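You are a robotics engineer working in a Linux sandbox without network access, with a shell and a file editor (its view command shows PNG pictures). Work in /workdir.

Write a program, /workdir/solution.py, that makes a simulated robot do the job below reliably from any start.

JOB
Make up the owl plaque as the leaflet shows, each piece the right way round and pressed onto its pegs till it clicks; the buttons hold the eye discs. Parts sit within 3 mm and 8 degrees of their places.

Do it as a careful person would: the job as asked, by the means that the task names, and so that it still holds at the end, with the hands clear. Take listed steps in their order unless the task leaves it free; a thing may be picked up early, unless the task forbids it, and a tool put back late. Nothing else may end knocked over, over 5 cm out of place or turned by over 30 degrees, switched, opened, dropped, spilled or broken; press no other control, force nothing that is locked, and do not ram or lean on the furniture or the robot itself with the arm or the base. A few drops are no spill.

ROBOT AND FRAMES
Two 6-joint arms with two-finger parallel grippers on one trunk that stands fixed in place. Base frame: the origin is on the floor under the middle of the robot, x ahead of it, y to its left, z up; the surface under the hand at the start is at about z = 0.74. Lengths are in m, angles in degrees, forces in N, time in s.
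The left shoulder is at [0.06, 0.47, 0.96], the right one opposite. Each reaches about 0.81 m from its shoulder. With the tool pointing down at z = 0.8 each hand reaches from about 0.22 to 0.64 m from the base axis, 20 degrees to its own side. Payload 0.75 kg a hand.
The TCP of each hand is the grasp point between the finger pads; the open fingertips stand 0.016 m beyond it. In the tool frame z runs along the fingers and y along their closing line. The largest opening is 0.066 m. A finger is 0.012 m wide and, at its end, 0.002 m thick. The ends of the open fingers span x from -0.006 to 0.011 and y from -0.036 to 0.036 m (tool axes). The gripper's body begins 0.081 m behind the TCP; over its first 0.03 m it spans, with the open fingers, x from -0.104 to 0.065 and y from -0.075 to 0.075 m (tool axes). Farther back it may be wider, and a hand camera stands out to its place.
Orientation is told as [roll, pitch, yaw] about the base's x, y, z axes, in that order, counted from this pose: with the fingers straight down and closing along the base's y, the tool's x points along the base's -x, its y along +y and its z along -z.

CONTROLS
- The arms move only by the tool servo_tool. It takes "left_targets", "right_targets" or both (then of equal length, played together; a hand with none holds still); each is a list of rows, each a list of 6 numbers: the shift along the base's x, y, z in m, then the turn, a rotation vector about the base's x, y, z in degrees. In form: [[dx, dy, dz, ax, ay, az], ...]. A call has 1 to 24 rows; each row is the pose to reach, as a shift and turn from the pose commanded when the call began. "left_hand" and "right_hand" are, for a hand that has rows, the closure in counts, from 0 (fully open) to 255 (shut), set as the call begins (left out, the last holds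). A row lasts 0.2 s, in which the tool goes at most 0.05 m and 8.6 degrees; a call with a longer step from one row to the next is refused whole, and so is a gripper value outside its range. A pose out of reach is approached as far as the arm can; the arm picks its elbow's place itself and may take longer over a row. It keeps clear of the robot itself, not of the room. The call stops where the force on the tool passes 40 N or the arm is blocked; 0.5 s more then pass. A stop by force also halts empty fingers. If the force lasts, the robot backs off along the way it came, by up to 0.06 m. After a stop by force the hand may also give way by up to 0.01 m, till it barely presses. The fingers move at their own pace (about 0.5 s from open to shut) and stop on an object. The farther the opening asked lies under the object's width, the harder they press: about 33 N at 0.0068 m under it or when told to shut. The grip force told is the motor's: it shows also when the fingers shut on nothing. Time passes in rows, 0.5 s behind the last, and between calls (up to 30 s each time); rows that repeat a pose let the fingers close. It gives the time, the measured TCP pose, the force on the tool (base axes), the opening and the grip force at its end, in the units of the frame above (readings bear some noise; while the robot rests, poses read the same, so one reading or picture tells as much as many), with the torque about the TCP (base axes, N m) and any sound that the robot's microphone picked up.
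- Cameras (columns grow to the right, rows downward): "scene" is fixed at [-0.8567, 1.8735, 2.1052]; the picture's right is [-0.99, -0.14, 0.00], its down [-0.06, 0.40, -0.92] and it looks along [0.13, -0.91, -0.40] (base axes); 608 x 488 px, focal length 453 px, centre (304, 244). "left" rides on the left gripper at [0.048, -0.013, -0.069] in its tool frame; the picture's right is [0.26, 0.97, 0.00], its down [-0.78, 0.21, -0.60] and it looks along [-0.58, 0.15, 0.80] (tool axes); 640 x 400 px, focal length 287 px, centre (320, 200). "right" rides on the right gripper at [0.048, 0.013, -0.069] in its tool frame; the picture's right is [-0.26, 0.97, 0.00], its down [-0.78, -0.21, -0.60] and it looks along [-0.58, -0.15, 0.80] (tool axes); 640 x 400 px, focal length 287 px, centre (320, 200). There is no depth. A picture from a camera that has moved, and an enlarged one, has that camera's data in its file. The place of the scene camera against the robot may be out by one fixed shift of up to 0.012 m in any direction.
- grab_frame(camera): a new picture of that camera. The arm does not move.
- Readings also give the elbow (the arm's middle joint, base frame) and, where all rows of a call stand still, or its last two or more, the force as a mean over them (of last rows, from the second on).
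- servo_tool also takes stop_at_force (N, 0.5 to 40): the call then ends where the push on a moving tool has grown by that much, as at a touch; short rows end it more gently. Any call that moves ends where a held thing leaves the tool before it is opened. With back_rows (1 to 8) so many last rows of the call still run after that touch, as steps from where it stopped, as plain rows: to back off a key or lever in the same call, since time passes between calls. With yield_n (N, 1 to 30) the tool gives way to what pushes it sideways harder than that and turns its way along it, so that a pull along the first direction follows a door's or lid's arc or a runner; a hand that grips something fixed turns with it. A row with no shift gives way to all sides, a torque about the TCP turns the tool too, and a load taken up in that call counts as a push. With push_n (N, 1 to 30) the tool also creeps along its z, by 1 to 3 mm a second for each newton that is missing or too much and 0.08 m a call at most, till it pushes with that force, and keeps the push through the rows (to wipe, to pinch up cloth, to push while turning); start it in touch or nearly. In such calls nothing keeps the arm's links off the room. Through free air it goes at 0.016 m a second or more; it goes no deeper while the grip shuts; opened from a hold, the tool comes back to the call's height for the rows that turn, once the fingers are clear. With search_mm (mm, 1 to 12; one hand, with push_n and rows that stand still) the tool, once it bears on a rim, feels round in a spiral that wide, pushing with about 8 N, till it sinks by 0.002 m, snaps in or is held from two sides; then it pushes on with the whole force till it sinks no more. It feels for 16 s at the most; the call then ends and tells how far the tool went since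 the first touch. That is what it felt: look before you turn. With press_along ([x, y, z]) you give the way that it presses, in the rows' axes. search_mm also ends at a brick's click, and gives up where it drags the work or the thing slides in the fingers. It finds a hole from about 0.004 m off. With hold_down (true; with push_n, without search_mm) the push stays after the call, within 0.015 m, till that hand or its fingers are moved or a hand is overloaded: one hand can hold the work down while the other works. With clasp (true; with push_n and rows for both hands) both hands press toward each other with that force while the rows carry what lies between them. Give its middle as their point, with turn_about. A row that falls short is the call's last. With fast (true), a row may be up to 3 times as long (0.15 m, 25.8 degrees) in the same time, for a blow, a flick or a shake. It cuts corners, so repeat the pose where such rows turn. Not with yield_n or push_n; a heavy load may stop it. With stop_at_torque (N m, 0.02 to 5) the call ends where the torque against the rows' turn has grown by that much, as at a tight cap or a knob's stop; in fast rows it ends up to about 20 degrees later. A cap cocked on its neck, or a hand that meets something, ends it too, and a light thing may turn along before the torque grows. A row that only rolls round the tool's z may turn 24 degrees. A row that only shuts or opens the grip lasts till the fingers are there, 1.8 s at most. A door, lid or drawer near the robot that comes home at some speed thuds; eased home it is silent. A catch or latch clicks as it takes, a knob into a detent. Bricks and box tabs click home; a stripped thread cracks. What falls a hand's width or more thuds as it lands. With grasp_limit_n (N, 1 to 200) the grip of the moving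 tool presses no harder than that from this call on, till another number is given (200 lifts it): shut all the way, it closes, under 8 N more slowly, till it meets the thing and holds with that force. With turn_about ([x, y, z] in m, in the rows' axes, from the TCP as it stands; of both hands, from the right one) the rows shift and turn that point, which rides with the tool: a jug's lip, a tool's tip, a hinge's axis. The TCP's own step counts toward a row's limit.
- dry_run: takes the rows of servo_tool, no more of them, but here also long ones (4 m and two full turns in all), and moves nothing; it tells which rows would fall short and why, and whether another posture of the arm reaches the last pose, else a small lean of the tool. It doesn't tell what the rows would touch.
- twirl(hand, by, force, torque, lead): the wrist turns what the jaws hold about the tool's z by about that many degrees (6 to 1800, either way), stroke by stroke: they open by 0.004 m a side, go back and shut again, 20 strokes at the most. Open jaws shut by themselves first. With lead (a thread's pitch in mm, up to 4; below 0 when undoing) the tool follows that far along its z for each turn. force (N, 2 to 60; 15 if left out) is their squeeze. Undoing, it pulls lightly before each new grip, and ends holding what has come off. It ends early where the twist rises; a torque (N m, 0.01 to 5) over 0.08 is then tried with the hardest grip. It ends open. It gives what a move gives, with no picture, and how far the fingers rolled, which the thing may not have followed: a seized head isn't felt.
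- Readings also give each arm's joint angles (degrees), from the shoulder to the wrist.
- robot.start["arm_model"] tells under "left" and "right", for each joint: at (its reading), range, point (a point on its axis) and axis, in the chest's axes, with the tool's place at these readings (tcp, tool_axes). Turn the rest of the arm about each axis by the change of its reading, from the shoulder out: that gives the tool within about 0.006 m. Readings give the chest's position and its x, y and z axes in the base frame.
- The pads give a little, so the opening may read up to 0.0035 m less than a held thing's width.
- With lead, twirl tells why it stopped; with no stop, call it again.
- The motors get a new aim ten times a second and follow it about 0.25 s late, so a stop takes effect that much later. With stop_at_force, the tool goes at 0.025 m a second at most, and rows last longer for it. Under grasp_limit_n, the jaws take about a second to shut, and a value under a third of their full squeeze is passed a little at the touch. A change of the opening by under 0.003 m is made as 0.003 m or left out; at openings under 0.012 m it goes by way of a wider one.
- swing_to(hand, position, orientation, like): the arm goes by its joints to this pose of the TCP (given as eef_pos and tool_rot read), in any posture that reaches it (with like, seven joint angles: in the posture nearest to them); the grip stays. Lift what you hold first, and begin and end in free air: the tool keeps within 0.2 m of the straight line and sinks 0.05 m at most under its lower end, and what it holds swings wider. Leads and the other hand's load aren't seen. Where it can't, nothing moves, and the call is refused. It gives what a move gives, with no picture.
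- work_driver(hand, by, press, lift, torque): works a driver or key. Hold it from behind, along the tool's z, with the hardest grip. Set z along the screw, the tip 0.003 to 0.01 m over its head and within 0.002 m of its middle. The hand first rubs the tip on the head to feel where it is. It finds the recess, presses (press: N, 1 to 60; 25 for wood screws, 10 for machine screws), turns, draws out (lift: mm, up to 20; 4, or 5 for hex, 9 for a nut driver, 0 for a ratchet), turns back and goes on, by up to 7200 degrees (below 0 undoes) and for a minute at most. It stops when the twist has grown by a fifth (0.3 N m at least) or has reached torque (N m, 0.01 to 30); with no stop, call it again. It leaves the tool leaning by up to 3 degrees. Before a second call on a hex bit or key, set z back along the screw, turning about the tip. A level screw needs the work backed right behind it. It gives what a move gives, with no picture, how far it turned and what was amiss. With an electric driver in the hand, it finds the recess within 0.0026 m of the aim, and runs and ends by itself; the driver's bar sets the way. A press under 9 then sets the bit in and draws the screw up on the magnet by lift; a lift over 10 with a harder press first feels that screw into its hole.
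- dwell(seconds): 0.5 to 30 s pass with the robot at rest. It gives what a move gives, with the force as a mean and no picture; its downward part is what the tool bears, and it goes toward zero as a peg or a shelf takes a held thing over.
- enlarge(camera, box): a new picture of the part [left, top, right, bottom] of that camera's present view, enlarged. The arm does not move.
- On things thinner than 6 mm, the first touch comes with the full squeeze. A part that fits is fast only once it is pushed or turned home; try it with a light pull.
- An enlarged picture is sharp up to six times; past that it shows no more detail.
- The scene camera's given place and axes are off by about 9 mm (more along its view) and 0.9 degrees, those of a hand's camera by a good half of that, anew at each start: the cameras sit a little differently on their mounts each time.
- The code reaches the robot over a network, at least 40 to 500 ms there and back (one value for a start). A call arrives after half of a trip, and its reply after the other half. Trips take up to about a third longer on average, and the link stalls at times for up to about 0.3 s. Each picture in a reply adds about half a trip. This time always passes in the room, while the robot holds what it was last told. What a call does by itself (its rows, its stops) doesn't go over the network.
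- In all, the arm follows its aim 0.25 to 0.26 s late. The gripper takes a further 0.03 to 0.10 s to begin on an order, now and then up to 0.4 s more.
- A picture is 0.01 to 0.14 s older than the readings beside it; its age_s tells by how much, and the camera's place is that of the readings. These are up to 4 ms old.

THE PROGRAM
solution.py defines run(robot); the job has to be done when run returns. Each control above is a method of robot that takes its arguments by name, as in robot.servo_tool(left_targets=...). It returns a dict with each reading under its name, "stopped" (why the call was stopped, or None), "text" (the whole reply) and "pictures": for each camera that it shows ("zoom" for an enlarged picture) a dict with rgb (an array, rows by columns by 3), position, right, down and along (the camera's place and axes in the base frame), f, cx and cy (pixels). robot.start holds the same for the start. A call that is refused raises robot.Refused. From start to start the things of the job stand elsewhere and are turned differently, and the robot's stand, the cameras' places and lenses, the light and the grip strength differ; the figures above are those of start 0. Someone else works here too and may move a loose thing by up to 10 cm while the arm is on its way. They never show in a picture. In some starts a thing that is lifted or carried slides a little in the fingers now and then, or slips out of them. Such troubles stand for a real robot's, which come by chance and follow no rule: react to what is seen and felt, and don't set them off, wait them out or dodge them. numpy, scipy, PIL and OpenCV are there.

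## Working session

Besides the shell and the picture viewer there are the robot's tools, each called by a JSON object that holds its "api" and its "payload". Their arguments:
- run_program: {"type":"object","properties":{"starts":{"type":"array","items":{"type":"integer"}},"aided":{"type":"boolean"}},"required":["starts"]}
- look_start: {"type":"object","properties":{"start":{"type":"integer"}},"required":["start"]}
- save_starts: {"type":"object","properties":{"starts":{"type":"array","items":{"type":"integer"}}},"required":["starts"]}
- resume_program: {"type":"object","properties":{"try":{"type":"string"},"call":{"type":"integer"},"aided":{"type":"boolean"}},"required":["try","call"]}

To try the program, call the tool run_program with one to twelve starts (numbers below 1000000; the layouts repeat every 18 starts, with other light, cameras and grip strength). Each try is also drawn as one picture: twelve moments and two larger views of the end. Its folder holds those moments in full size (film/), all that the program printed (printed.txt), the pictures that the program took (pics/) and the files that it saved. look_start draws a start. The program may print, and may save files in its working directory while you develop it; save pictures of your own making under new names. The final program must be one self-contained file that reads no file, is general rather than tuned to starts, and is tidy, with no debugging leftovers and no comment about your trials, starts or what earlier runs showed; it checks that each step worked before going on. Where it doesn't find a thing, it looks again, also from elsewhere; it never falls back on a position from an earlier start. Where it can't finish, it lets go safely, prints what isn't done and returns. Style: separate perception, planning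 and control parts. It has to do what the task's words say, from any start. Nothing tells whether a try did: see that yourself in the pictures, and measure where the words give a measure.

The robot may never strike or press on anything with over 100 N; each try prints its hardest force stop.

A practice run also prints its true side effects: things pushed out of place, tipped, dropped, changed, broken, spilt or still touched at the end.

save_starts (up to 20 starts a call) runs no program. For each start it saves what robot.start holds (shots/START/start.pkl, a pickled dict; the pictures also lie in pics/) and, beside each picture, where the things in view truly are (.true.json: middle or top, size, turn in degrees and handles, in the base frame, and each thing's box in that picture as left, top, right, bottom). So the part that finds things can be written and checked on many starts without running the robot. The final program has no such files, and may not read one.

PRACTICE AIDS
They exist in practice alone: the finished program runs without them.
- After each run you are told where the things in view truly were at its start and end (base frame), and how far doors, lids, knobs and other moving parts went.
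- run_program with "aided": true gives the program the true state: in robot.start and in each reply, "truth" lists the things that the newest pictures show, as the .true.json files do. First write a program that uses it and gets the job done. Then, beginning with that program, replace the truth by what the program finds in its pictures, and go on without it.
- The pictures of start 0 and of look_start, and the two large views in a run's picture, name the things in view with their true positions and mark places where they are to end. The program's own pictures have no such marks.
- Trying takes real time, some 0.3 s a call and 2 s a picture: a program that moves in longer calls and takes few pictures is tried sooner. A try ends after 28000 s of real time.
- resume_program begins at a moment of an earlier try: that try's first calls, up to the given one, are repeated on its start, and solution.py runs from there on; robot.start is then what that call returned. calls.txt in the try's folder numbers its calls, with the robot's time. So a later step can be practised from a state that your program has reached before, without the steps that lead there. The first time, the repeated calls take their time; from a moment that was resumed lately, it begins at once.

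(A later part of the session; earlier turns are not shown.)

{"api": "run_program", "payload": {"starts": [77,78,79,80,81,82,83,84,89,107]}}

```text
start 77: the program ran to its end; ended at 711 s after 540 calls; force stops 0; side effects: none; picture: runs/041_start77/film.png
truly, at the start (base frame, m): owl back board middle [0.318, 0.04, 0.753], turned -79.0 degrees; eye disc middle [0.411, 0.242, 0.745], turned -142.0 degrees; owl perch middle [0.331, -0.201, 0.745], turned -66.0 degrees; owl belly middle [0.307, 0.261, 0.745], turned -59.0 degrees; owl beak middle [0.487, 0.271, 0.745], turned 92.0 degrees; owl wing middle [0.388, 0.354, 0.745], turned 84.0 degrees; owl wing middle [0.495, -0.22, 0.745], turned 8.0 degrees; eye button middle [0.245, -0.242, 0.745], turned 41.0 degrees; eye button middle [0.48, -0.06, 0.745], turned 134.0 degrees; owl leaflet middle [0.619, 0.086, 0.873], turned -92.0 degrees
truly, at the end (base frame, m): owl back board middle [0.329, 0.037, 0.753], turned -81.0 degrees; eye disc middle [0.378, 0.076, 0.754], turned -173.0 degrees; eye disc middle [0.389, 0.015, 0.754], turned 32.0 degrees; owl belly middle [0.291, 0.03, 0.755], turned -81.0 degrees; owl beak middle [0.347, 0.039, 0.755], turned -77.0 degrees; owl wing middle [0.291, 0.082, 0.755], turned -81.0 degrees; owl wing middle [0.308, -0.019, 0.755], turned -81.0 degrees; eye button middle [0.378, 0.076, 0.765], turned -137.0 degrees; ribbon reel middle [0.338, 0.585, 0.749], turned -110.0 degrees; pink mailer right inner wall middle [0.215, 0.626, 0.741], turned to 0.0 degrees (shut 90.0, open 0.0); pink mailer right wall top middle [0.215, 0.66, 0.741], turned to 0.0 degrees (shut 90.0, open 0.0); pink mailer right back ear middle [0.304, 0.704, 0.741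], turned to 0.0 degrees (shut 90.0, open 0.0); pink mailer right outer wall middle [0.215, 0.695, 0.741], turned to -0.0 degrees (shut 90.0, open 0.0); pink mailer right lid wing middle [0.395, 0.715, 0.741], turned to 0.0 degrees (shut 90.0, open 0.0); pink mailer right front ear middle [0.126, 0.704, 0.741], turned to -0.0 degrees (shut 90.0, open 0.0); brass reel pin middle [0.383, -0.779, 0.777], turned 90.0 degrees
truly, parts that move: pink mailer right inner wall turns from 90 (shut) to 0 (open) degrees: 0 at the start, 0 to 0 on the way, 0 at the end; pink mailer right wall top turns from 90 (shut) to 0 (open) degrees: 0 at the start, 0 to 0 on the way, 0 at the end; pink mailer right back ear turns from 90 (shut) to 0 (open) degrees: 0 at the start, 0 to 0 on the way, 0 at the end; pink mailer right outer wall turns from 90 (shut) to 0 (open) degrees: -0 at the start, -0 to -0 on the way, -0 at the end; pink mailer right lid wing turns from 90 (shut) to 0 (open) degrees: 0 at the start, 0 to 0 on the way, 0 at the end; pink mailer right front ear turns from 90 (shut) to 0 (open) degrees: -0 at the start, -0 to -0 on the way, -0 at the end; pink mailer back wall turns from 90 (shut) to 0 (open) degrees: -0 at the start, -0 to -0 on the way, -0 at the end
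Trying again: the beak is not seen at its place.
Trying again: the right arm was stopped: stopped in row 5 (right hand): the held thing left the tool; the commanded pose is now the measured one.
The owl plaque is made up.

start 78: the program ran to its end; ended at 705 s after 562 calls; force stops 0; side effects: none; picture: runs/041_start78/film.png
truly, at the start (base frame, m): owl back board middle [0.495, -0.121, 0.753], turned -82.0 degrees; eye disc middle [0.603, 0.197, 0.745], turned -33.0 degrees; eye disc middle [0.515, -0.314, 0.745], turned -113.0 degrees; owl perch middle [0.379, -0.294, 0.745], turned 131.0 degrees; owl belly middle [0.477, 0.185, 0.745], turned 9.0 degrees; owl beak middle [0.415, 0.055, 0.745], turned -64.0 degrees; owl wing middle [0.349, 0.175, 0.745], turned 10.0 degrees; owl wing middle [0.407, -0.404, 0.745], turned -134.0 degrees; eye button middle [0.584, -0.317, 0.745], turned -118.0 degrees; eye button middle [0.607, -0.419, 0.745], turned 151.0 degrees; owl leaflet middle [0.732, -0.13, 0.873], turned -90.0 degrees; bead box middle [0.288, 0.385, 0.749], turned -82.0 degrees
truly, at the end (base frame, m): owl back board middle [0.499, -0.116, 0.753], turned -82.0 degrees; eye disc middle [0.549, -0.078, 0.754], turned 94.0 degrees; eye disc middle [0.557, -0.14, 0.754], turned 92.0 degrees; owl perch middle [0.401, -0.129, 0.755], turned -82.0 degrees; owl belly middle [0.461, -0.121, 0.755], turned -82.0 degrees; owl beak middle [0.517, -0.114, 0.755], turned -83.0 degrees; owl wing middle [0.462, -0.07, 0.755], turned -83.0 degrees; owl wing middle [0.475, -0.171, 0.755], turned -82.0 degrees; eye button middle [0.549, -0.078, 0.765], turned -33.0 degrees; eye button middle [0.557, -0.14, 0.765], turned 118.0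 degrees; pink mailer right inner wall middle [0.316, 0.476, 0.741], turned to 0.0 degrees (shut 90.0, open 0.0); bead box middle [0.288, 0.385, 0.749], turned -82.0 degrees; pink mailer right wall top middle [0.316, 0.51, 0.741], turned to 0.0 degrees (shut 90.0, open 0.0); pink mailer right outer wall middle [0.316, 0.545, 0.741], turned to -0.0 degrees (shut 90.0, open 0.0); pink mailer right front ear middle [0.226, 0.554, 0.741], turned to -0.0 degrees (shut 90.0, open 0.0); ribbon reel middle [0.438, 0.435, 0.749], turned -110.0 degrees
truly, parts that move: pink mailer right inner wall turns from 90 (shut) to 0 (open) degrees: 0 at the start, 0 to 0 on the way, 0 at the end; pink mailer right wall top turns from 90 (shut) to 0 (open) degrees: 0 at the start, 0 to 0 on the way, 0 at the end; pink mailer right outer wall turns from 90 (shut) to 0 (open) degrees: -0 at the start, -0 to -0 on the way, -0 at the end; pink mailer right front ear turns from 90 (shut) to 0 (open) degrees: -0 at the start, -0 to -0 on the way, -0 at the end; pink mailer right back ear turns from 90 (shut) to 0 (open) degrees: 0 at the start, 0 to 0 on the way, 0 at the end; pink mailer right lid wing turns from 90 (shut) to 0 (open) degrees: 0 at the start, 0 to 0 on the way, 0 at the end; pink mailer front wall turns from 90 (shut) to 0 (open) degrees: 0 at the start, 0 to 0 on the way, 0 at the end; pink mailer lid turns from 90 (shut) to 0 (open) degrees: -0 at the start, -0 to -0 on the way, -0 at the end
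The owl plaque is made up.

start 79: the program ran to its end; ended at 503 s after 446 calls; force stops 0; side effects: none; picture: runs/041_start79/film.png
truly, at the start (base frame, m): owl back board middle [0.375, -0.07, 0.753], turned -86.0 degrees; eye disc middle [0.582, 0.22, 0.745], turned 133.0 degrees; eye disc middle [0.422, -0.252, 0.745], turned 5.0 degrees; owl perch middle [0.272, -0.339, 0.745], turned 124.0 degrees; owl belly middle [0.376, 0.085, 0.745], turned -24.0 degrees; owl beak middle [0.498, 0.081, 0.745], turned 158.0 degrees; owl wing middle [0.406, 0.177, 0.745], turned 96.0 degrees; owl wing middle [0.433, -0.318, 0.745], turned 104.0 degrees; eye button middle [0.36, -0.296, 0.745], turned -95.0 degrees; eye button middle [0.479, -0.242, 0.745], turned -85.0 degrees; owl leaflet middle [0.653, -0.098, 0.873], turned -93.0 degrees
truly, at the end (base frame, m): owl back board middle [0.379, -0.065, 0.753], turned -85.0 degrees; eye disc middle [0.431, -0.031, 0.754], turned 118.0 degrees; eye disc middle [0.436, -0.092, 0.754], turned -10.0 degrees; owl perch middle [0.281, -0.073, 0.755], turned -85.0 degrees; owl belly middle [0.341, -0.069, 0.755], turned -85.0 degrees; owl beak middle [0.397, -0.064, 0.755], turned -87.0 degrees; owl wing middle [0.345, -0.017, 0.755], turned -85.0 degrees; owl wing middle [0.353, -0.119, 0.755], turned -85.0 degrees; ribbon reel middle [0.388, 0.485, 0.749], turned -110.0 degrees; pink mailer right outer wall middle [0.266, 0.595, 0.741], turned to -0.0 degrees (shut 90.0, open 0.0); pink mailer right back ear middle [0.355, 0.604, 0.741], turned to 0.0 degrees (shut 90.0, open 0.0); pink mailer right front ear middle [0.176, 0.604, 0.741], turned to -0.0 degrees (shut 90.0, open 0.0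); pink mailer right lid wing middle [0.446, 0.615, 0.741], turned to 0.0 degrees (shut 90.0, open 0.0); pink mailer middle [0.266, 0.72, 0.741], turned -90.0 degrees; pink mailer back wall middle [0.356, 0.72, 0.741], turned to -0.0 degrees (shut 90.0, open 0.0); pink mailer front wall middle [0.175, 0.72, 0.741], turned to 0.0 degrees (shut 90.0, open 0.0)
truly, parts that move: pink mailer right outer wall turns from 90 (shut) to 0 (open) degrees: -0 at the start, -0 to -0 on the way, -0 at the end; pink mailer right back ear turns from 90 (shut) to 0 (open) degrees: 0 at the start, 0 to 0 on the way, 0 at the end; pink mailer right front ear turns from 90 (shut) to 0 (open) degrees: -0 at the start, -0 to -0 on the way, -0 at the end; pink mailer right lid wing turns from 90 (shut) to 0 (open) degrees: 0 at the start, 0 to 0 on the way, 0 at the end; pink mailer right inner wall turns from 90 (shut) to 0 (open) degrees: 0 at the start, 0 to 0 on the way, 0 at the end; pink mailer right wall top turns from 90 (shut) to 0 (open) degrees: 0 at the start, 0 to 0 on the way, 0 at the end; pink mailer back wall turns from 90 (shut) to 0 (open) degrees: -0 at the start, -0 to -0 on the way, -0 at the end; pink mailer lid turns from 90 (shut) to 0 (open) degrees: -0 at the start, -0 to -0 on the way, -0 at the end
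The owl plaque is made up.

start 80: the program ran to its end; ended at 645 s after 523 calls; force stops 0; side effects: none; picture: runs/041_start80/film.png
truly, at the start (base frame, m): owl back board middle [0.446, -0.03, 0.753], turned -90.0 degrees; eye disc middle [0.464, -0.165, 0.745], turned -123.0 degrees; eye disc middle [0.493, -0.353, 0.745], turned 168.0 degrees; owl perch middle [0.344, -0.245, 0.745], turned -51.0 degrees; owl belly middle [0.358, 0.123, 0.745], turned -49.0 degrees; owl beak middle [0.382, 0.248, 0.745], turned -25.0 degrees; owl wing middle [0.474, 0.195, 0.745], turned 21.0 degrees; owl wing middle [0.421, -0.375, 0.745], turned -7.0 degrees; eye button middle [0.372, -0.146, 0.745], turned -70.0 degrees; eye button middle [0.444, -0.271, 0.745], turned -12.0 degrees; owl leaflet middle [0.703, -0.086, 0.873], turned -97.0 degrees; bead box middle [0.288, 0.485, 0.749], turned -82.0 degrees
truly, at the end (base frame, m): owl back board middle [0.455, -0.029, 0.753], turned -88.0 degrees; eye disc middle [0.508, 0.003, 0.754], turned -1.0 degrees; owl perch middle [0.356, -0.032, 0.755], turned -88.0 degrees; owl belly middle [0.416, -0.03, 0.755], turned -88.0 degrees; owl beak middle [0.473, -0.029, 0.755], turned -89.0 degrees; owl wing middle [0.423, 0.021, 0.755], turned -88.0 degrees; owl wing middle [0.426, -0.081, 0.755], turned -88.0 degrees; bead box middle [0.288, 0.485, 0.749], turned -82.0 degrees; pink mailer right inner wall middle [0.316, 0.576, 0.741], turned to 0.0 degrees (shut 90.0, open 0.0); ribbon reel middle [0.438, 0.535, 0.749], turned -110.0 degrees; pink mailer right wall top middle [0.316, 0.61, 0.741], turned to 0.0 degrees (shut 90.0, open 0.0); pink mailer right outer wall middle [0.316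, 0.645, 0.741], turned to -0.0 degrees (shut 90.0, open 0.0); pink mailer right front ear middle [0.226, 0.654, 0.741], turned to -0.0 degrees (shut 90.0, open 0.0); pink mailer right back ear middle [0.405, 0.654, 0.741], turned to 0.0 degrees (shut 90.0, open 0.0); pink mailer right lid wing middle [0.496, 0.665, 0.741], turned to 0.0 degrees (shut 90.0, open 0.0)
truly, parts that move: pink mailer right inner wall turns from 90 (shut) to 0 (open) degrees: 0 at the start, 0 to 0 on the way, 0 at the end; pink mailer right wall top turns from 90 (shut) to 0 (open) degrees: 0 at the start, 0 to 0 on the way, 0 at the end; pink mailer right outer wall turns from 90 (shut) to 0 (open) degrees: -0 at the start, -0 to -0 on the way, -0 at the end; pink mailer right front ear turns from 90 (shut) to 0 (open) degrees: -0 at the start, -0 to -0 on the way, -0 at the end; pink mailer right back ear turns from 90 (shut) to 0 (open) degrees: 0 at the start, 0 to 0 on the way, 0 at the end; pink mailer right lid wing turns from 90 (shut) to 0 (open) degrees: 0 at the start, 0 to 0 on the way, 0 at the end
The owl plaque is made up.

start 81: the program ran to its end; ended at 600 s after 428 calls; force stops 0; side effects: none; picture: runs/041_start81/film.png
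truly, at the start (base frame, m): owl back board middle [0.339, -0.002, 0.753], turned -100.0 degrees; eye disc middle [0.446, 0.148, 0.745], turned 40.0 degrees; eye disc middle [0.321, -0.2, 0.745], turned 151.0 degrees; owl perch middle [0.279, -0.312, 0.745], turned -163.0 degrees; owl belly middle [0.326, 0.211, 0.745], turned 97.0 degrees; owl beak middle [0.39, 0.307, 0.745], turned 162.0 degrees; owl wing middle [0.458, 0.215, 0.745], turned 90.0 degrees; owl wing middle [0.518, -0.246, 0.745], turned 98.0 degrees; eye button middle [0.539, -0.171, 0.745], turned -142.0 degrees; owl leaflet middle [0.626, 0.118, 0.873], turned -90.0 degrees
truly, at the end (base frame, m): owl back board middle [0.374, -0.006, 0.753], turned -101.0 degrees; eye disc middle [0.434, 0.013, 0.754], turned -54.0 degrees; eye disc middle [0.422, -0.048, 0.754], turned 5.0 degrees; owl perch middle [0.278, 0.013, 0.755], turned -101.0 degrees; owl belly middle [0.337, 0.001, 0.755], turned -101.0 degrees; owl beak middle [0.392, -0.01, 0.755], turned -102.0 degrees; owl wing middle [0.354, 0.05, 0.755], turned -101.0 degrees; owl wing middle [0.334, -0.05, 0.755], turned -101.0 degrees; eye button middle [0.434, 0.014, 0.765], turned -5.0 degrees; eye button middle [0.422, -0.047, 0.765], turned -117.0 degrees; ribbon reel middle [0.338, 0.585, 0.749], turned -110.0 degrees; pink mailer right inner wall middle [0.216, 0.626, 0.741], turned to 0.0 degrees (shut 90.0, open 0.0); pink mailer right wall top middle [0.216, 0.66, 0.741], turned to 0.0 degrees (shut 90.0, open 0.0); pink mailer right back ear middle [0.305, 0.704, 0.741], turned to 0.0 degrees (shut 90.0, open 0.0); pink mailer right outer wall middle [0.216, 0.695, 0.741], turned to -0.0 degrees (shut 90.0, open 0.0); pink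 mailer right lid wing middle [0.396, 0.715, 0.741], turned to 0.0 degrees (shut 90.0, open 0.0)
truly, parts that move: pink mailer right inner wall turns from 90 (shut) to 0 (open) degrees: 0 at the start, 0 to 0 on the way, 0 at the end; pink mailer right wall top turns from 90 (shut) to 0 (open) degrees: 0 at the start, 0 to 0 on the way, 0 at the end; pink mailer right back ear turns from 90 (shut) to 0 (open) degrees: 0 at the start, 0 to 0 on the way, 0 at the end; pink mailer right outer wall turns from 90 (shut) to 0 (open) degrees: -0 at the start, -0 to -0 on the way, -0 at the end; pink mailer right lid wing turns from 90 (shut) to 0 (open) degrees: 0 at the start, 0 to 0 on the way, 0 at the end; pink mailer right front ear turns from 90 (shut) to 0 (open) degrees: -0 at the start, -0 to -0 on the way, -0 at the end; pink mailer back wall turns from 90 (shut) to 0 (open) degrees: -0 at the start, -0 to -0 on the way, -0 at the end
The owl plaque is made up.

start 82: the program ran to its end; ended at 569 s after 503 calls; force stops 0; side effects: none; picture: runs/041_start82/film.png
truly, at the start (base frame, m): owl back board middle [0.396, -0.13, 0.753], turned -90.0 degrees; eye disc middle [0.453, 0.073, 0.745], turned -121.0 degrees; owl perch middle [0.479, -0.372, 0.745], turned -171.0 degrees; owl belly middle [0.263, 0.058, 0.745], turned 32.0 degrees; owl beak middle [0.548, -0.131, 0.745], turned 34.0 degrees; owl wing middle [0.586, 0.149, 0.745], turned 143.0 degrees; eye button middle [0.393, -0.26, 0.745], turned 82.0 degrees; eye button middle [0.471, -0.251, 0.745], turned 61.0 degrees; owl leaflet middle [0.682, -0.13, 0.873], turned -90.0 degrees
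truly, at the end (base frame, m): owl back board middle [0.4, -0.13, 0.753], turned -92.0 degrees; eye disc middle [0.454, -0.163, 0.754], turned 174.0 degrees; eye disc middle [0.456, -0.1, 0.754], turned -108.0 degrees; owl perch middle [0.302, -0.127, 0.755], turned -92.0 degrees; owl belly middle [0.362, -0.129, 0.755], turned -92.0 degrees; owl beak middle [0.418, -0.13, 0.755], turned -94.0 degrees; owl wing middle [0.368, -0.18, 0.755], turned -92.0 degrees; owl wing middle [0.372, -0.078, 0.755], turned -92.0 degrees; eye button middle [0.456, -0.101, 0.765], turned 81.0 degrees; eye button middle [0.454, -0.163, 0.765], turned 79.0 degrees; pink mailer right inner wall middle [0.266, 0.476, 0.741], turned to 0.0 degrees (shut 90.0, open 0.0); ribbon reel middle [0.388, 0.435, 0.749], turned -110.0 degrees; pink mailer right outer wall middle [0.266, 0.545, 0.741], turned to -0.0 degrees (shut 90.0, open 0.0); pink mailer right back ear middle [0.355, 0.554, 0.741], turned to 0.0 degrees (shut 90.0, open 0.0); pink mailer right lid wing middle [0.446, 0.565, 0.741], turned to 0.0 degrees (shut 90.0, open 0.0); pink mailer middle [0.266, 0.67, 0.741], turned -90.0 degrees
truly, parts that move: pink mailer right inner wall turns from 90 (shut) to 0 (open) degrees: 0 at the start, 0 to 0 on the way, 0 at the end; pink mailer right wall top turns from 90 (shut) to 0 (open) degrees: 0 at the start, 0 to 0 on the way, 0 at the end; pink mailer right outer wall turns from 90 (shut) to 0 (open) degrees: -0 at the start, -0 to -0 on the way, -0 at the end; pink mailer right back ear turns from 90 (shut) to 0 (open) degrees: 0 at the start, 0 to 0 on the way, 0 at the end; pink mailer right lid wing turns from 90 (shut) to 0 (open) degrees: 0 at the start, 0 to 0 on the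 way, 0 at the end; pink mailer right front ear turns from 90 (shut) to 0 (open) degrees: -0 at the start, -0 to -0 on the way, -0 at the end; pink mailer back wall turns from 90 (shut) to 0 (open) degrees: -0 at the start, -0 to -0 on the way, -0 at the end; pink mailer front wall turns from 90 (shut) to 0 (open) degrees: 0 at the start, 0 to 0 on the way, 0 at the end
The owl plaque is made up.

start 83: the program ran to its end; ended at 640 s after 496 calls; force stops 0; side effects: none; picture: runs/041_start83/film.png
truly, at the start (base frame, m): owl back board middle [0.41, -0.027, 0.753], turned 105.0 degrees; eye disc middle [0.581, -0.229, 0.745], turned 80.0 degrees; eye disc middle [0.326, -0.25, 0.745], turned -157.0 degrees; owl perch middle [0.382, -0.376, 0.745], turned 50.0 degrees; owl belly middle [0.484, 0.208, 0.745], turned 84.0 degrees; owl beak middle [0.397, 0.23, 0.745], turned 127.0 degrees; owl wing middle [0.566, 0.145, 0.745], turned 13.0 degrees; owl wing middle [0.486, -0.288, 0.745], turned -159.0 degrees; eye button middle [0.585, -0.091, 0.745], turned -30.0 degrees; eye button middle [0.411, -0.259, 0.745], turned -84.0 degrees; owl leaflet middle [0.732, -0.08, 0.873], turned -90.0 degrees; bead box middle [0.288, 0.435, 0.749], turned -82.0 degrees
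truly, at the end (base frame, m): owl back board middle [0.417, -0.029, 0.753], turned 104.0 degrees; eye disc middle [0.357, -0.012, 0.754], turned 93.0 degrees; owl perch middle [0.513, -0.006, 0.755], turned 104.0 degrees; owl belly middle [0.454, -0.021, 0.755], turned 104.0 degrees; owl wing middle [0.435, 0.027, 0.755], turned 104.0 degrees; owl wing middle [0.458, -0.072, 0.755], turned 104.0 degrees; eye button middle [0.371, -0.072, 0.765], turned -70.0 degrees; bead box middle [0.288, 0.435, 0.749], turned -82.0 degrees; pink mailer right inner wall middle [0.316, 0.526, 0.741], turned to 0.0 degrees (shut 90.0, open 0.0); pink mailer right wall top middle [0.316, 0.56, 0.741], turned to 0.0 degrees (shut 90.0, open 0.0); ribbon reel middle [0.438, 0.485, 0.749], turned -110.0 degrees; pink mailer right outer wall middle [0.316, 0.595, 0.741], turned to -0.0 degrees (shut 90.0, open 0.0); pink mailer right front ear middle [0.226, 0.604, 0.741], turned to -0.0 degrees (shut 90.0, open 0.0); pink mailer right back ear middle [0.405, 0.604, 0.741], turned to 0.0 degrees (shut 90.0, open 0.0); pink mailer right lid wing middle [0.496, 0.615, 0.741], turned to 0.0 degrees (shut 90.0, open 0.0); pink mailer middle [0.316, 0.72, 0.741], turned -90.0 degrees
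truly, parts that move: pink mailer right inner wall turns from 90 (shut) to 0 (open) degrees: 0 at the start, 0 to 0 on the way, 0 at the end; pink mailer right wall top turns from 90 (shut) to 0 (open) degrees: 0 at the start, 0 to 0 on the way, 0 at the end; pink mailer right outer wall turns from 90 (shut) to 0 (open) degrees: -0 at the start, -0 to -0 on the way, -0 at the end; pink mailer right front ear turns from 90 (shut) to 0 (open) degrees: -0 at the start, -0 to -0 on the way, -0 at the end; pink mailer right back ear turns from 90 (shut) to 0 (open) degrees: 0 at the start, 0 to 0 on the way, 0 at the end; pink mailer right lid wing turns from 90 (shut) to 0 (open) degrees: 0 at the start, 0 to 0 on the way, 0 at the end
The owl plaque is made up.

start 84: the program ran to its end; ended at 667 s after 555 calls; force stops 0; side effects: none; picture: runs/041_start84/film.png
truly, at the start (base frame, m): owl back board middle [0.361, -0.095, 0.753], turned -81.0 degrees; eye disc middle [0.452, 0.059, 0.745], turned 95.0 degrees; eye disc middle [0.45, -0.242, 0.745], turned -56.0 degrees; owl perch middle [0.28, -0.373, 0.745], turned 72.0 degrees; owl belly middle [0.349, 0.12, 0.745], turned 129.0 degrees; owl beak middle [0.508, 0.045, 0.745], turned 12.0 degrees; owl wing middle [0.484, 0.199, 0.745], turned -33.0 degrees; owl wing middle [0.492, -0.357, 0.745], turned -148.0 degrees; eye button middle [0.371, -0.358, 0.745], turned -14.0 degrees; eye button middle [0.528, -0.079, 0.745], turned 15.0 degrees; owl leaflet middle [0.668, -0.077, 0.873], turned -91.0 degrees; bead box middle [0.238, 0.435, 0.749], turned -82.0 degrees
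truly, at the end (base frame, m): owl back board middle [0.368, -0.101, 0.753], turned -80.0 degrees; eye disc middle [0.417, -0.061, 0.754], turned 126.0 degrees; eye disc middle [0.426, -0.122, 0.754], turned -67.0 degrees; owl perch middle [0.271, -0.118, 0.755], turned 100.0 degrees; owl belly middle [0.33, -0.107, 0.755], turned -80.0 degrees; owl beak middle [0.386, -0.098, 0.755], turned -78.0 degrees; owl wing middle [0.329, -0.056, 0.755], turned -80.0 degrees; owl wing middle [0.346, -0.156, 0.755], turned -81.0 degrees; eye button middle [0.427, -0.122, 0.765], turned 15.0 degrees; eye button middle [0.416, -0.061, 0.765], turned -35.0 degrees; bead box middle [0.238, 0.435, 0.749], turned -82.0 degrees; pink mailer right inner wall middle [0.265, 0.526, 0.741], turned to 0.0 degrees (shut 90.0, open 0.0); ribbon reel middle [0.388, 0.485, 0.749], turned -110.0 degrees; pink mailer right wall top middle [0.265, 0.56, 0.741], turned to 0.0 degrees (shut 90.0, open 0.0); pink mailer right outer wall middle [0.265, 0.595, 0.741], turned to -0.0 degrees (shut 90.0, open 0.0); pink mailer right back ear middle [0.354, 0.604, 0.741], turned to 0.0 degrees (shut 90.0, open 0.0)
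truly, parts that move: pink mailer right inner wall turns from 90 (shut) to 0 (open) degrees: 0 at the start, 0 to 0 on the way, 0 at the end; pink mailer right wall top turns from 90 (shut) to 0 (open) degrees: 0 at the start, 0 to 0 on the way, 0 at the end; pink mailer right outer wall turns from 90 (shut) to 0 (open) degrees: -0 at the start, -0 to -0 on the way, -0 at the end; pink mailer right back ear turns from 90 (shut) to 0 (open) degrees: 0 at the start, 0 to 0 on the way, 0 at the end; pink mailer right lid wing turns from 90 (shut) to 0 (open) degrees: 0 at the start, 0 to 0 on the way, 0 at the end
Trying again: the wing does not go onto its pegs.
The owl plaque is made up.

start 89: the program ran to its end; ended at 691 s after 512 calls; force stops 0; side effects: none; picture: runs/041_start89/film.png
truly, at the start (base frame, m): owl back board middle [0.356, 0.044, 0.753], turned -105.0 degrees; eye disc middle [0.227, 0.223, 0.745], turned -117.0 degrees; eye disc middle [0.505, -0.315, 0.745], turned 58.0 degrees; owl perch middle [0.423, -0.113, 0.745], turned -14.0 degrees; owl belly middle [0.344, 0.245, 0.745], turned -31.0 degrees; owl wing middle [0.531, 0.323, 0.745], turned 124.0 degrees; owl wing middle [0.225, -0.168, 0.745], turned -53.0 degrees; eye button middle [0.259, -0.305, 0.745], turned -14.0 degrees; owl leaflet middle [0.617, -0.034, 0.873], turned -91.0 degrees
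truly, at the end (base frame, m): owl back board middle [0.362, 0.04, 0.753], turned -104.0 degrees; eye disc middle [0.423, 0.057, 0.754], turned 9.0 degrees; eye disc middle [0.408, -0.004, 0.754], turned 104.0 degrees; owl perch middle [0.266, 0.064, 0.755], turned 76.0 degrees; owl belly middle [0.324, 0.049, 0.755], turned -104.0 degrees; owl beak middle [0.379, 0.035, 0.755], turned -104.0 degrees; owl wing middle [0.345, 0.097, 0.755], turned -104.0 degrees; owl wing middle [0.32, -0.002, 0.755], turned -104.0 degrees; eye button middle [0.407, -0.004, 0.765], turned -107.0 degrees; eye button middle [0.422, 0.057, 0.765], turned -157.0 degrees; ribbon reel middle [0.338, 0.585, 0.749], turned -110.0 degrees; pink mailer right inner wall middle [0.216, 0.626, 0.741], turned to 0.0 degrees (shut 90.0, open 0.0); pink mailer right wall top middle [0.216, 0.66, 0.741], turned to 0.0 degrees (shut 90.0, open 0.0); pink mailer right back ear middle [0.305, 0.704, 0.741], turned to 0.0 degrees (shut 90.0, open 0.0); pink mailer right outer wall middle [0.216, 0.695, 0.741], turned to -0.0 degrees (shut 90.0, open 0.0); pink mailer right lid wing middle [0.396, 0.715, 0.741], turned to 0.0 degrees (shut 90.0, open 0.0)
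truly, parts that move: pink mailer right inner wall turns from 90 (shut) to 0 (open) degrees: 0 at the start, 0 to 0 on the way, 0 at the end; pink mailer right wall top turns from 90 (shut) to 0 (open) degrees: 0 at the start, 0 to 0 on the way, 0 at the end; pink mailer right back ear turns from 90 (shut) to 0 (open) degrees: 0 at the start, 0 to 0 on the way, 0 at the end; pink mailer right outer wall turns from 90 (shut) to 0 (open) degrees: -0 at the start, -0 to -0 on the way, -0 at the end; pink mailer right lid wing turns from 90 (shut) to 0 (open) degrees: 0 at the start, 0 to 0 on the way, 0 at the end; pink mailer right front ear turns from 90 (shut) to 0 (open) degrees: -0 at the start, -0 to -0 on the way, -0 at the end; pink mailer back wall turns from 90 (shut) to 0 (open) degrees: -0 at the start, -0 to -0 on the way, -0 at the end
Trying again: the eye button does not go onto its pegs.
The owl plaque is made up.

start 107: the program ran to its end; ended at 548 s after 457 calls; force stops 0; side effects: none; picture: runs/041_start107/film.png
truly, at the start (base frame, m): owl back board middle [0.356, 0.044, 0.753], turned -105.0 degrees; eye disc middle [0.227, 0.223, 0.745], turned -117.0 degrees; eye disc middle [0.505, -0.315, 0.745], turned 58.0 degrees; owl perch middle [0.423, -0.112, 0.745], turned -14.0 degrees; owl belly middle [0.344, 0.245, 0.745], turned -31.0 degrees; owl beak middle [0.429, 0.311, 0.745], turned -149.0 degrees; owl wing middle [0.531, 0.323, 0.745], turned 124.0 degrees; owl wing middle [0.225, -0.168, 0.745], turned -53.0 degrees; eye button middle [0.259, -0.305, 0.745], turned -14.0 degrees; owl leaflet middle [0.617, -0.034, 0.873], turned -91.0 degrees
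truly, at the end (base frame, m): owl back board middle [0.361, 0.041, 0.753], turned -106.0 degrees; eye disc middle [0.422, 0.056, 0.754], turned 7.0 degrees; eye disc middle [0.405, -0.003, 0.754], turned 102.0 degrees; owl perch middle [0.266, 0.068, 0.755], turned 74.0 degrees; owl belly middle [0.324, 0.052, 0.755], turned -106.0 degrees; owl beak middle [0.378, 0.036, 0.755], turned -105.0 degrees; owl wing middle [0.345, 0.099, 0.755], turned -106.0 degrees; owl wing middle [0.318, 0.0, 0.755], turned -106.0 degrees; eye button middle [0.405, -0.003, 0.765], turned -150.0 degrees; eye button middle [0.422, 0.056, 0.765], turned -158.0 degrees; ribbon reel middle [0.338, 0.585, 0.749], turned -110.0 degrees; pink mailer right inner wall middle [0.215, 0.626, 0.741], turned to 0.0 degrees (shut 90.0, open 0.0); pink mailer right wall top middle [0.215, 0.66, 0.741], turned to 0.0 degrees (shut 90.0, open 0.0); pink mailer right back ear middle [0.304, 0.704, 0.741], turned to 0.0 degrees (shut 90.0, open 0.0); pink mailer right outer wall middle [0.215, 0.695, 0.741], turned to -0.0 degrees (shut 90.0, open 0.0); pink mailer right lid wing middle [0.395, 0.715, 0.741], turned to 0.0 degrees (shut 90.0, open 0.0)
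truly, parts that move: pink mailer right inner wall turns from 90 (shut) to 0 (open) degrees: 0 at the start, 0 to 0 on the way, 0 at the end; pink mailer right wall top turns from 90 (shut) to 0 (open) degrees: 0 at the start, 0 to 0 on the way, 0 at the end; pink mailer right back ear turns from 90 (shut) to 0 (open) degrees: 0 at the start, 0 to 0 on the way, 0 at the end; pink mailer right outer wall turns from 90 (shut) to 0 (open) degrees: -0 at the start, -0 to -0 on the way, -0 at the end; pink mailer right lid wing turns from 90 (shut) to 0 (open) degrees: 0 at the start, 0 to 0 on the way, 0 at the end; pink mailer back wall turns from 90 (shut) to 0 (open) degrees: -0 at the start, -0 to -0 on the way, -0 at the end
The owl plaque is made up.
```

```bash
cd /workdir && ls dev/src && wc -l dev/src/*.py && diff -r dev/src dev/src_run41 && echo same && cat dev/brief.sh && cat dev/mk.sh
```

```text
00_head.py
10_parts.py
20_perception.py
25_finding.py
30_model.py
35_scene.py
40_planning.py
50_control.py
60_job.py
   126 dev/src/00_head.py
   232 dev/src/10_parts.py
   207 dev/src/20_perception.py
   127 dev/src/25_finding.py
   184 dev/src/30_model.py
   186 dev/src/35_scene.py
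   377 dev/src/40_planning.py
   112 dev/src/50_control.py
   445 dev/src/60_job.py
  1996 total
same
#!/bin/bash
for d in $(for r in "$@"; do ls -d /workdir/runs/0$r*; done); do echo "##### $d"; grep -E "MOVE|Trying|Giving|Not done|made up|THREADED|None  tipz|seated.*False|fallen|SLID|PUSHED|standing|UPTURNED|full push|Error|While|snap|slid|board False.*tipz [0-5]?[0-9]\.|sink to ([6-9]|[1-9][0-9])\." $d/log.txt | awk '/sink to/{printf "x"; next} /heard/{printf "(snap)"; next} {print substr($0,1,170)}'; done
#!/bin/bash
cd /workdir; cat dev/src/*.py dev/probe.py "$@" > solution.py; python -c "import ast;ast.parse(open('solution.py').read())"
```

```bash
cd /workdir && cat dev/src/00_head.py dev/src/10_parts.py
```

```text
"""Make up the owl plaque: press its nine pieces onto the back board in the leaflet's order.

The arms' readings are some degrees out, so the program calibrates both arms on the board while it
works, and steers every grasp and every push by what the hand's own camera sees.
Lengths are in metres and angles in radians unless a name says otherwise; poses are 4 x 4 matrices.
"""
import copy
import itertools
from collections import namedtuple

import cv2
import numpy as np
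from scipy import ndimage
from scipy.spatial import KDTree
from scipy.spatial.transform import Rotation

MM = 0.001
DEG = np.pi / 180
TABLE_Z = 0.74


# ======================================================================================
# Geometry
# ======================================================================================

def frame(position=(0, 0, 0), turn=(0, 0, 0)):
    """The pose with this position and this rotation vector."""
    pose = np.eye(4)
    pose[:3, :3] = cv2.Rodrigues(np.array(turn, float))[0]
    pose[:3, 3] = position
    return pose


def flat(x, y, yaw, z=TABLE_Z):
    return frame((x, y, z), (0, 0, yaw))


def inverse(pose):
    back = np.eye(4)
    back[:3, :3] = pose[:3, :3].T
    back[:3, 3] = -pose[:3, 3] @ pose[:3, :3]
    return back


def apply(pose, points):
    return np.asarray(points) @ pose[:3, :3].T + pose[:3, 3]


def apply_each(poses, points):
    """Every point in every pose: the poses' leading axes, then the points'."""
    return points @ np.swapaxes(poses[..., :3, :3], -1, -2) + poses[..., None, :3, 3]


def nudge(pose, step):
    """The pose after a shift and a turn (six numbers) in its own axes."""
    return pose @ frame(step[:3], step[3:])


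def step_between(start, end):
    """The six numbers with which nudge() takes one pose to the other."""
    change = inverse(start) @ end
    return np.r_[change[:3, 3], Rotation.from_matrix(change[:3, :3]).as_rotvec()]


def gap_to(poses, goals):
    """Shifts and rotation vectors from poses to goals, in the base's axes."""
    turns = goals[..., :3, :3] @ np.swapaxes(poses[..., :3, :3], -1, -2)
    axes = (turns[..., [2, 0, 1], [1, 2, 0]] - turns[..., [1, 2, 0], [2, 0, 1]]) / 2
    sines, cosines = np.linalg.norm(axes, axis=-1), (np.trace(turns, axis1=-2, axis2=-1) - 1) / 2
    angles = np.arctan2(sines, cosines) / np.maximum(sines, 1e-12)
    return np.concatenate([(goals - poses)[..., :3, 3], axes * angles[..., None]], axis=-1)


def raised(pose, height):
    return frame((0, 0, height)) @ pose


def turned(pose, turn):
    return pose @ frame(turn=(0, 0, turn))


def yaw_of(pose):
    return np.arctan2(pose[..., 1, 0], pose[..., 0, 0])


def tilt_of(pose):
    return np.arccos(np.clip(pose[2, 2], -1, 1))


def distance(first, second):
    """How far apart two poses are, seen from above."""
    return np.linalg.norm(first[:2, 3] - second[:2, 3])


def wrap(angle):
    return (angle + np.pi) % (2 * np.pi) - np.pi


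def at_height(points, z):
    return np.c_[points, np.broadcast_to(z, len(points))]


def oval(x, half_length, half_width, count=32):
    angles = np.linspace(0, 2 * np.pi, count, endpoint=False)
    return np.c_[x + half_length * np.cos(angles), half_width * np.sin(angles)] * MM


def mirrored(half):
    """A closed outline, anticlockwise, from its upper half in millimetres."""
    half = np.array(half, float)
    return np.vstack([half, half[-2:0:-1] * [1, -1]]) * MM


def resample(outline, spacing):
    """Evenly spaced points on a closed outline, and the directions in which it runs there."""
    closed = np.vstack([outline, outline[:1]])
    run = np.r_[0, np.cumsum(np.linalg.norm(np.diff(closed, axis=0), axis=1))]
    stops = np.linspace(0, run[-1], int(run[-1] / spacing), endpoint=False)

    def point(where):
        return np.stack([np.interp(where % run[-1], run, closed[:, i]) for i in (0, 1)], axis=1)

    along = point(stops + 0.8 * MM) - point(stops - 0.8 * MM)
    return point(stops), along / np.linalg.norm(along, axis=1, keepdims=True)


# ======================================================================================
# The parts, the plaque and the gripper
# ======================================================================================

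# Colours are (brightness, warmth, greenness): logarithms, counted from the mat's colour.
Colour = namedtuple("Colour", "mean spread")
MAT = Colour((0.0, 0.0, 0.0), (0.60, 0.14, 0.030))
BROWN = Colour((-0.2, 0.62, -0.085), (0.60, 0.16, 0.045))
BARE_WOOD = Colour((0.1, 0.48, -0.05), (0.60, 0.18, 0.050))
GREEN = Colour((-0.25, 0.04, 0.36), (0.60, 0.16, 0.080))
YELLOW = Colour((0.1, 0.83, 0.15), (0.60, 0.20, 0.080))
CREAM = Colour((0.3, 0.2, -0.085), (0.35, 0.11, 0.030))
ORANGE = Colour((-0.4, 1.25, -0.056), (0.90, 0.20, 0.070))
PURPLE = Colour((-0.1, -0.17, -0.46), (0.60, 0.16, 0.110))
WHITE = Colour((0.45, -0.01, -0.125), (0.28, 0.11, 0.030))
BLACK = Colour((-0.95, 0.02, -0.125), (0.40, 0.14, 0.040))
DEEP_BLACK = Colour((-1.5, 0.02, -0.125), (0.50, 0.14, 0.040))
GLOSS = Colour((-0.3, 0.0, -0.125), (1.50, 0.30, 0.080))
SHEEN = Colour((-1.4, 0.05, -0.04), (0.40, 0.16, 0.100))
PAPER = Colour((0.4, 0.03, -0.125), (0.35, 0.14, 0.035))
FINGER = Colour((-1.5, 0.1, -0.11), (0.50, 0.25, 0.060))

# Points on edges, each with the edge's direction, the way out of the part, the part's colour and the
# kind of edge: a change of colour, a drop in warmth, a drop in brightness, a printed patch's border, a thin
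# dark line or any step in brightness.
Contour = namedtuple("Contour", "points along outward mean spread kind")
TINT, WARMTH, SHADE, PRINT, GROOVE, CREASE = range(6)


def contour(points, along, outward, colour, kind=TINT):
    count = len(points)
    return Contour(points, along, outward, np.tile(colour.mean, (count, 1)),
                   np.tile(colour.spread, (count, 1)), np.full(count, kind))


def level_contour(outline, height_mm, colour, kind=TINT, spacing=1.5 * MM):
    points, along = resample(outline, spacing)
    return contour(at_height(points, height_mm * MM), at_height(along, 0),
                   at_height(along[:, ::-1] * [1, -1], 0), colour, kind)


def joined(contours):
    return Contour(*(np.concatenate(column) for column in zip(*contours)))


def chosen(table, keep):
    return table._make(column[keep] for column in table)


def carried(outline, pose):
    return outline._replace(points=apply(pose, outline.points), along=outline.along @ pose[:3, :3].T,
                            outward=outline.outward @ pose[:3, :3].T)


class Shape:
    """A flat part: an outline drawn up from z = 0 to its height, with x towards the owl's head.

    `sockets_mm` tells where along x it has holes for pegs that show only from below.
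    """
    CHAMFER_MM, FOOT_MM, RIM_COLOUR = 0.7, 1.1, None

    def __init__(self, name, outline, height_mm, colour, sockets_mm=(), marks=(), edge=TINT):
        self.name, self.outline, self.height, self.colour = name, outline, height_mm * MM, colour
        self.sockets_mm, self.seat_middle = sockets_mm, np.mean(sockets_mm or 0) * MM
        self.radius = np.linalg.norm(outline, axis=1).max()
        self.round = np.linalg.norm(outline, axis=1).min() > 0.95 * self.radius
        self.corners = np.vstack([at_height(outline, 0), at_height(outline, self.height)])
        self.rim = level_contour(outline, height_mm - self.CHAMFER_MM, self.RIM_COLOUR or colour, edge)
        self.marks = list(marks)
        self._nearest = KDTree(self.rim.points[:, :2])

    def _facing(self, eye):
        """Which of the rim's points lie on the side of an eye, and the foot below them."""
        near = np.sum((eye - self.rim.points) * self.rim.outward, axis=1) > 0
        return near, chosen(self.rim._replace(points=at_height(self.rim.points[:, :2], self.FOOT_MM * MM)), near)

    def seen_from(self, eye, lifted=False):
        """The edges that show to an eye at this point; a lying part's foot is lost in its shadow."""
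        near, foot = self._facing(eye)
        bevel = near[:, None] * ([0, 0, 1] - self.rim.outward) * self.CHAMFER_MM * MM / 2
        kinds = np.where(near, CREASE if lifted else SHADE, self.rim.kind)
        rim = self.rim._replace(points=self.rim.points + bevel, kind=kinds)
        if not lifted:
            return joined([rim] + self.marks)
        side_shows = np.sum((eye - rim.points) * rim.outward, axis=1) > 0.12 * np.linalg.norm(eye)
        return joined([chosen(rim, side_shows | ~near), foot] + self.marks)

    @staticmethod
    def is_socket(spot, around):
        """Whether a spot of this brightness, in a face of that brightness, is an open socket."""
        return spot < around - 0.2

    def room(self, points):
        """How far points lie beside the part (negative inside it), or twice as far as above it."""
        index = self._nearest.query(points[..., :2])[1]
        offsets = (points - self.rim.points[index]) * [1, 1, 0]
        beside = np.copysign(np.linalg.norm(offsets, axis=-1), np.sum(offsets * self.rim.outward[index], axis=-1))
        return np.maximum(beside, 2 * (points[..., 2] - self.height))


class Button(Shape):
    """Black and glossy: from afar only its silhouette shows; from near, the ring on top or the mirroring side."""
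    CHAMFER_MM, FOOT_MM, RIM_COLOUR = 1.2, 0, DEEP_BLACK
    RING = level_contour(oval(0, 10, 10, 48), 10, GLOSS, GROOVE)

    def seen_from(self, eye, lifted=False):
        near, foot = self._facing(eye)
        if np.linalg.norm(eye) > 0.18:
            detail = foot
        elif np.linalg.norm(eye[:2]) < eye[2]:
            detail = self.RING
        else:
            detail = contour(foot.points, foot.along, foot.outward, SHEEN, CREASE)
        return joined([chosen(self.rim, ~near), detail])

    @staticmethod
    def is_socket(spot, around):
        """The socket hardly shows, but on the top a bright cross is in its stead."""
        return spot < min(around + 0.3, -0.3)


# A piece, or any other flat thing, at a pose. Upside down, a piece has the same outline and keeps its pose.
Thing = namedtuple("Thing", "shape pose upturned", defaults=[False])

BOARD_MM, SHOULDER_MM = 9, 19
PEG, POST = Shape("peg", oval(0, 3, 3), 16, BARE_WOOD), Shape("post", oval(0, 4.5, 4.5), 26, BARE_WOOD)
SHORT_PEGS = [(-90, 36), (-90, -36), (-51, 0), (-9, 0), (29, 0), (-28, 51), (2, 51), (-28, -51), (2, -51)]
EYE_POSTS = [(63, 31), (63, -31)]
PEGS = [Thing(shape, flat(x * MM, y * MM, 0, 0)) for shape, spots in ((PEG, SHORT_PEGS), (POST, EYE_POSTS))
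        for x, y in spots]
MIDDLE_PEG = flat(-9 * MM, 0, 0, BOARD_MM * MM)
PEG_TOPS = [level_contour(oval(0, 2.05, 2.05) + peg.pose[:2, 3], peg.shape.height / MM, BARE_WOOD, SHADE, 0.9 * MM)
            for peg in PEGS]
BOARD = Shape("board", mirrored([
    (102.5, 0), (101.8, 11.1), (99.8, 21.9), (99.6, 25.7), (101.2, 29.1), (119.2, 59.3), (119.7, 61.3),
    (118.9, 63.4), (116.8, 64.3), (69.7, 66.3), (66.8, 66.6), (60.9, 67.8), (55.9, 68.2), (49.8, 67.6),
    (45.8, 66.6), (41.2, 64.7), (35.2, 61.2), (33.4, 60.8), (30.8, 61.4), (20.5, 67.5), (12.2, 71),
    (4.4, 73.4), (-3.4, 75.1), (-12.4, 75.9), (-16.4, 76), (-27.5, 75.2), (-33.4, 74), (-40.2, 72.2),
    (-47.7, 69.2), (-52.3, 67.2), (-61.8, 61.6), (-65, 59.1), (-71.1, 53.9), (-73.6, 52.5), (-75.3, 52.3),
    (-93.3, 52.2), (-96.4, 52), (-99.5, 51.2), (-101.8, 49.1), (-102.7, 47.1), (-103, 45),
    (-103.1, 0)]), BOARD_MM, BROWN, marks=PEG_TOPS)
PERCH = Shape("perch", mirrored([
    (64.9, 0), (64.9, 3), (64.4, 5.1), (63.2, 6.7), (61.8, 7.5), (60, 7.9), (-60, 7.9), (-61.8, 7.5),
    (-63.2, 6.7), (-64.4, 5.1), (-64.9, 3), (-64.9, 0)]), 11, GREEN, (-36, 36),
    marks=[level_contour(oval(x, 2.15, 7.3), 11, YELLOW, PRINT) for x in (-17, -11.8, -6.6, 6.6, 11.8, 17)])
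BELLY = Shape("belly", mirrored([
    (39.9, 0), (39.7, 2.9), (38.8, 6.1), (37.6, 9), (36.3, 11), (33, 14.5), (30.8, 16.2), (27.9, 17.7),
    (24.7, 18.9), (20.3, 19.8), (-3.6, 23.3), (-8.7, 23.8), (-15.7, 23.8), (-20, 23), (-25.4, 20.9),
    (-28.9, 19), (-31.6, 16.9), (-34.5, 14.1), (-36.8, 11.1), (-38.6, 7.2), (-39.5, 4), (-39.9, 0)]),
    11, CREAM, (-21, 21))
BEAK = Shape("beak", mirrored([
    (12.9, 0), (12.7, 0.9), (8.3, 9.2), (7.4, 10.1), (6.6, 10.4), (5.7, 10.4), (-11.4, 2.1),
    (-12.5, 1.2), (-12.9, 0)]), 11, ORANGE, (3,), edge=WARMTH)
WING = Shape("wing", mirrored([
    (41.9, 0), (41.6, 2.9), (40.9, 5.3), (39.7, 7.6), (37.8, 10), (35.6, 11.7), (33.1, 13), (30.6, 13.7),
    (27.7, 14), (18.5, 14), (-3.7, 13.2), (-9.1, 12.7), (-11.9, 12.2), (-17, 10.9), (-24.7, 8.4),
    (-40, 2.9), (-40.7, 2.4), (-41.6, 1.3), (-41.9, 0)]), 11, PURPLE, (-6, 24))
DISC = Shape("eye disc", oval(0, 22.9, 22.9, 48), 10, WHITE,
             marks=[level_contour(oval(0, 5.1, 5.1)[::-1], 10, WHITE, SHADE)])
BUTTON = Button("eye button", oval(0, 13, 13, 48), 10, BLACK, (0,))
PIECES = (PERCH, BELLY, WING, DISC, BUTTON, BEAK)


class Place:
    """Where a piece belongs on the board, how far up its pegs stand, and whether it clicks onto them."""

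    def __init__(self, shape, x_mm, y_mm, z_mm=BOARD_MM, yaw=0, peg_mm=7, clicks=True):
        self.shape, self.pose = shape, flat(x_mm * MM, y_mm * MM, yaw, z_mm * MM)
        self.peg_height, self.clicks = peg_mm * MM, clicks


STEPS = [[Place(PERCH, -90, 0, yaw=90 * DEG)],
         [Place(BELLY, -30, 0)],
         [Place(BEAK, 26, 0)],
         [Place(WING, -22, y) for y in (51, -51)],
         [Place(DISC, x, y, peg_mm=17, clicks=False) for x, y in EYE_POSTS],
         [Place(BUTTON, x, y, SHOULDER_MM) for x, y in EYE_POSTS]]
PLACES = [place for step in STEPS for place in step]

# Ways to pinch a piece: the middle between the pads, the turn of the tool against the piece, the width.
Pinch = namedtuple("Pinch", "x y yaw width")


def pinches(x_mm, y_mm, yaw_deg, width_mm):
    return [Pinch(x_mm * MM, y_mm * MM, (yaw_deg + half) * DEG, width_mm * MM) for half in (0, 180)]


PINCHES = {PERCH: pinches(0, 0, 0, 16), BELLY: pinches(-8, 0, 0, 47.5), WING: pinches(9, 0, 0, 27.2),
           BEAK: pinches(2.8, -1.6, 25.9, 19.2) + pinches(2.8, 1.6, -25.9, 19.2),
           DISC: pinches(0, 0, 0, 45.6)[:1], BUTTON: pinches(0, 0, 0, 26)[:1], PEG: pinches(0, 0, 0, 6)[:1]}

LEAFLET_SIZE = np.array([0.193, 0.42, 0.265])

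# The robot refuses to take a hand behind and below this edge of its platform, or into an arm's pedestal.
PLATFORM_FRONT, PLATFORM_TOP = 0.178, 0.843
PEDESTAL_RADIUS, PEDESTAL_TOP = 0.11, 0.95

FULL_OPENING = 66 * MM
TOOL_DOWN = np.diag([-1.0, 1, -1, 1])
FINGERTIP, PADS = np.array([(3.3, 0, 16.6), (3.3, 0, 13.6)]) * MM
FINGERTIP_WIDTH = 10 * MM

# The finger on the tool's +y side, with its pad at y = 0: its blade and knuckle, and three of its edges.
FINGER_HULLS = [np.array(hull) * MM for hull in (
    [(8.3, 0, 16.6), (8.3, 1.6, 16.6), (-1.7, 0, 16.6), (-1.7, 1.6, 16.6), (19, 25, -35), (22, 5, -42),
     (-23, 5, -45), (-23, 26, -45)],
    [(19, 5, -37), (19, 27, -37), (29, 5, -46), (29, 27, -46), (30, 5, -58), (30, 27, -58),
     (-23, 5, -45), (-23, 27, -45)])]
FINGER_EDGES = [((7, 0, 16.6), (-0.3, 0, 16.6), (0, 0, 1), 8),
                ((8.71, 2.49, 14.6), (13.94, 13.93, -11.4), (1, 1, 0), 16),
                ((-2.34, 0.18, 14.6), (-13.69, 3.22, -18.4), (-1, -1, 0), 16)]
# The gripper's body: the front of the camera on its +x side, then three cuts with the fingers' rail and the tail.
GRIPPER_BODY = np.vstack([np.array([(63, 20, -56), (63, 0, -56), (63, -20, -56)]) * MM] + [
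    at_height(np.vstack([outline, (outline + np.roll(outline, 1, axis=0)) / 2]), z)
    for tail, z in ((-25, -0.078), (-112, -0.1), (-112, -0.2))
    for outline in [mirrored([(63, 0), (63, 20), (16, 74), (-16, 74), (tail, 16), (tail, 0)])]])


def finger_hulls(opening):
    return [(hull + [0, opening / 2, 0]) * [1, side, 1] for hull in FINGER_HULLS for side in (1, -1)]


def finger_contour(opening):
    parts = []
    for (first, last, outward, count), side in itertools.product(FINGER_EDGES, (1, -1)):
        mirror = np.array([1, side, 1])
        points = (np.linspace(first, last, count) * MM + [0, opening / 2, 0]) * mirror
        along = (points[-1] - points[0]) / np.linalg.norm(points[-1] - points[0])
        parts.append(contour(points, np.tile(along, (count, 1)), np.tile(outward * mirror, (count, 1)), FINGER))
    return joined(parts)
```

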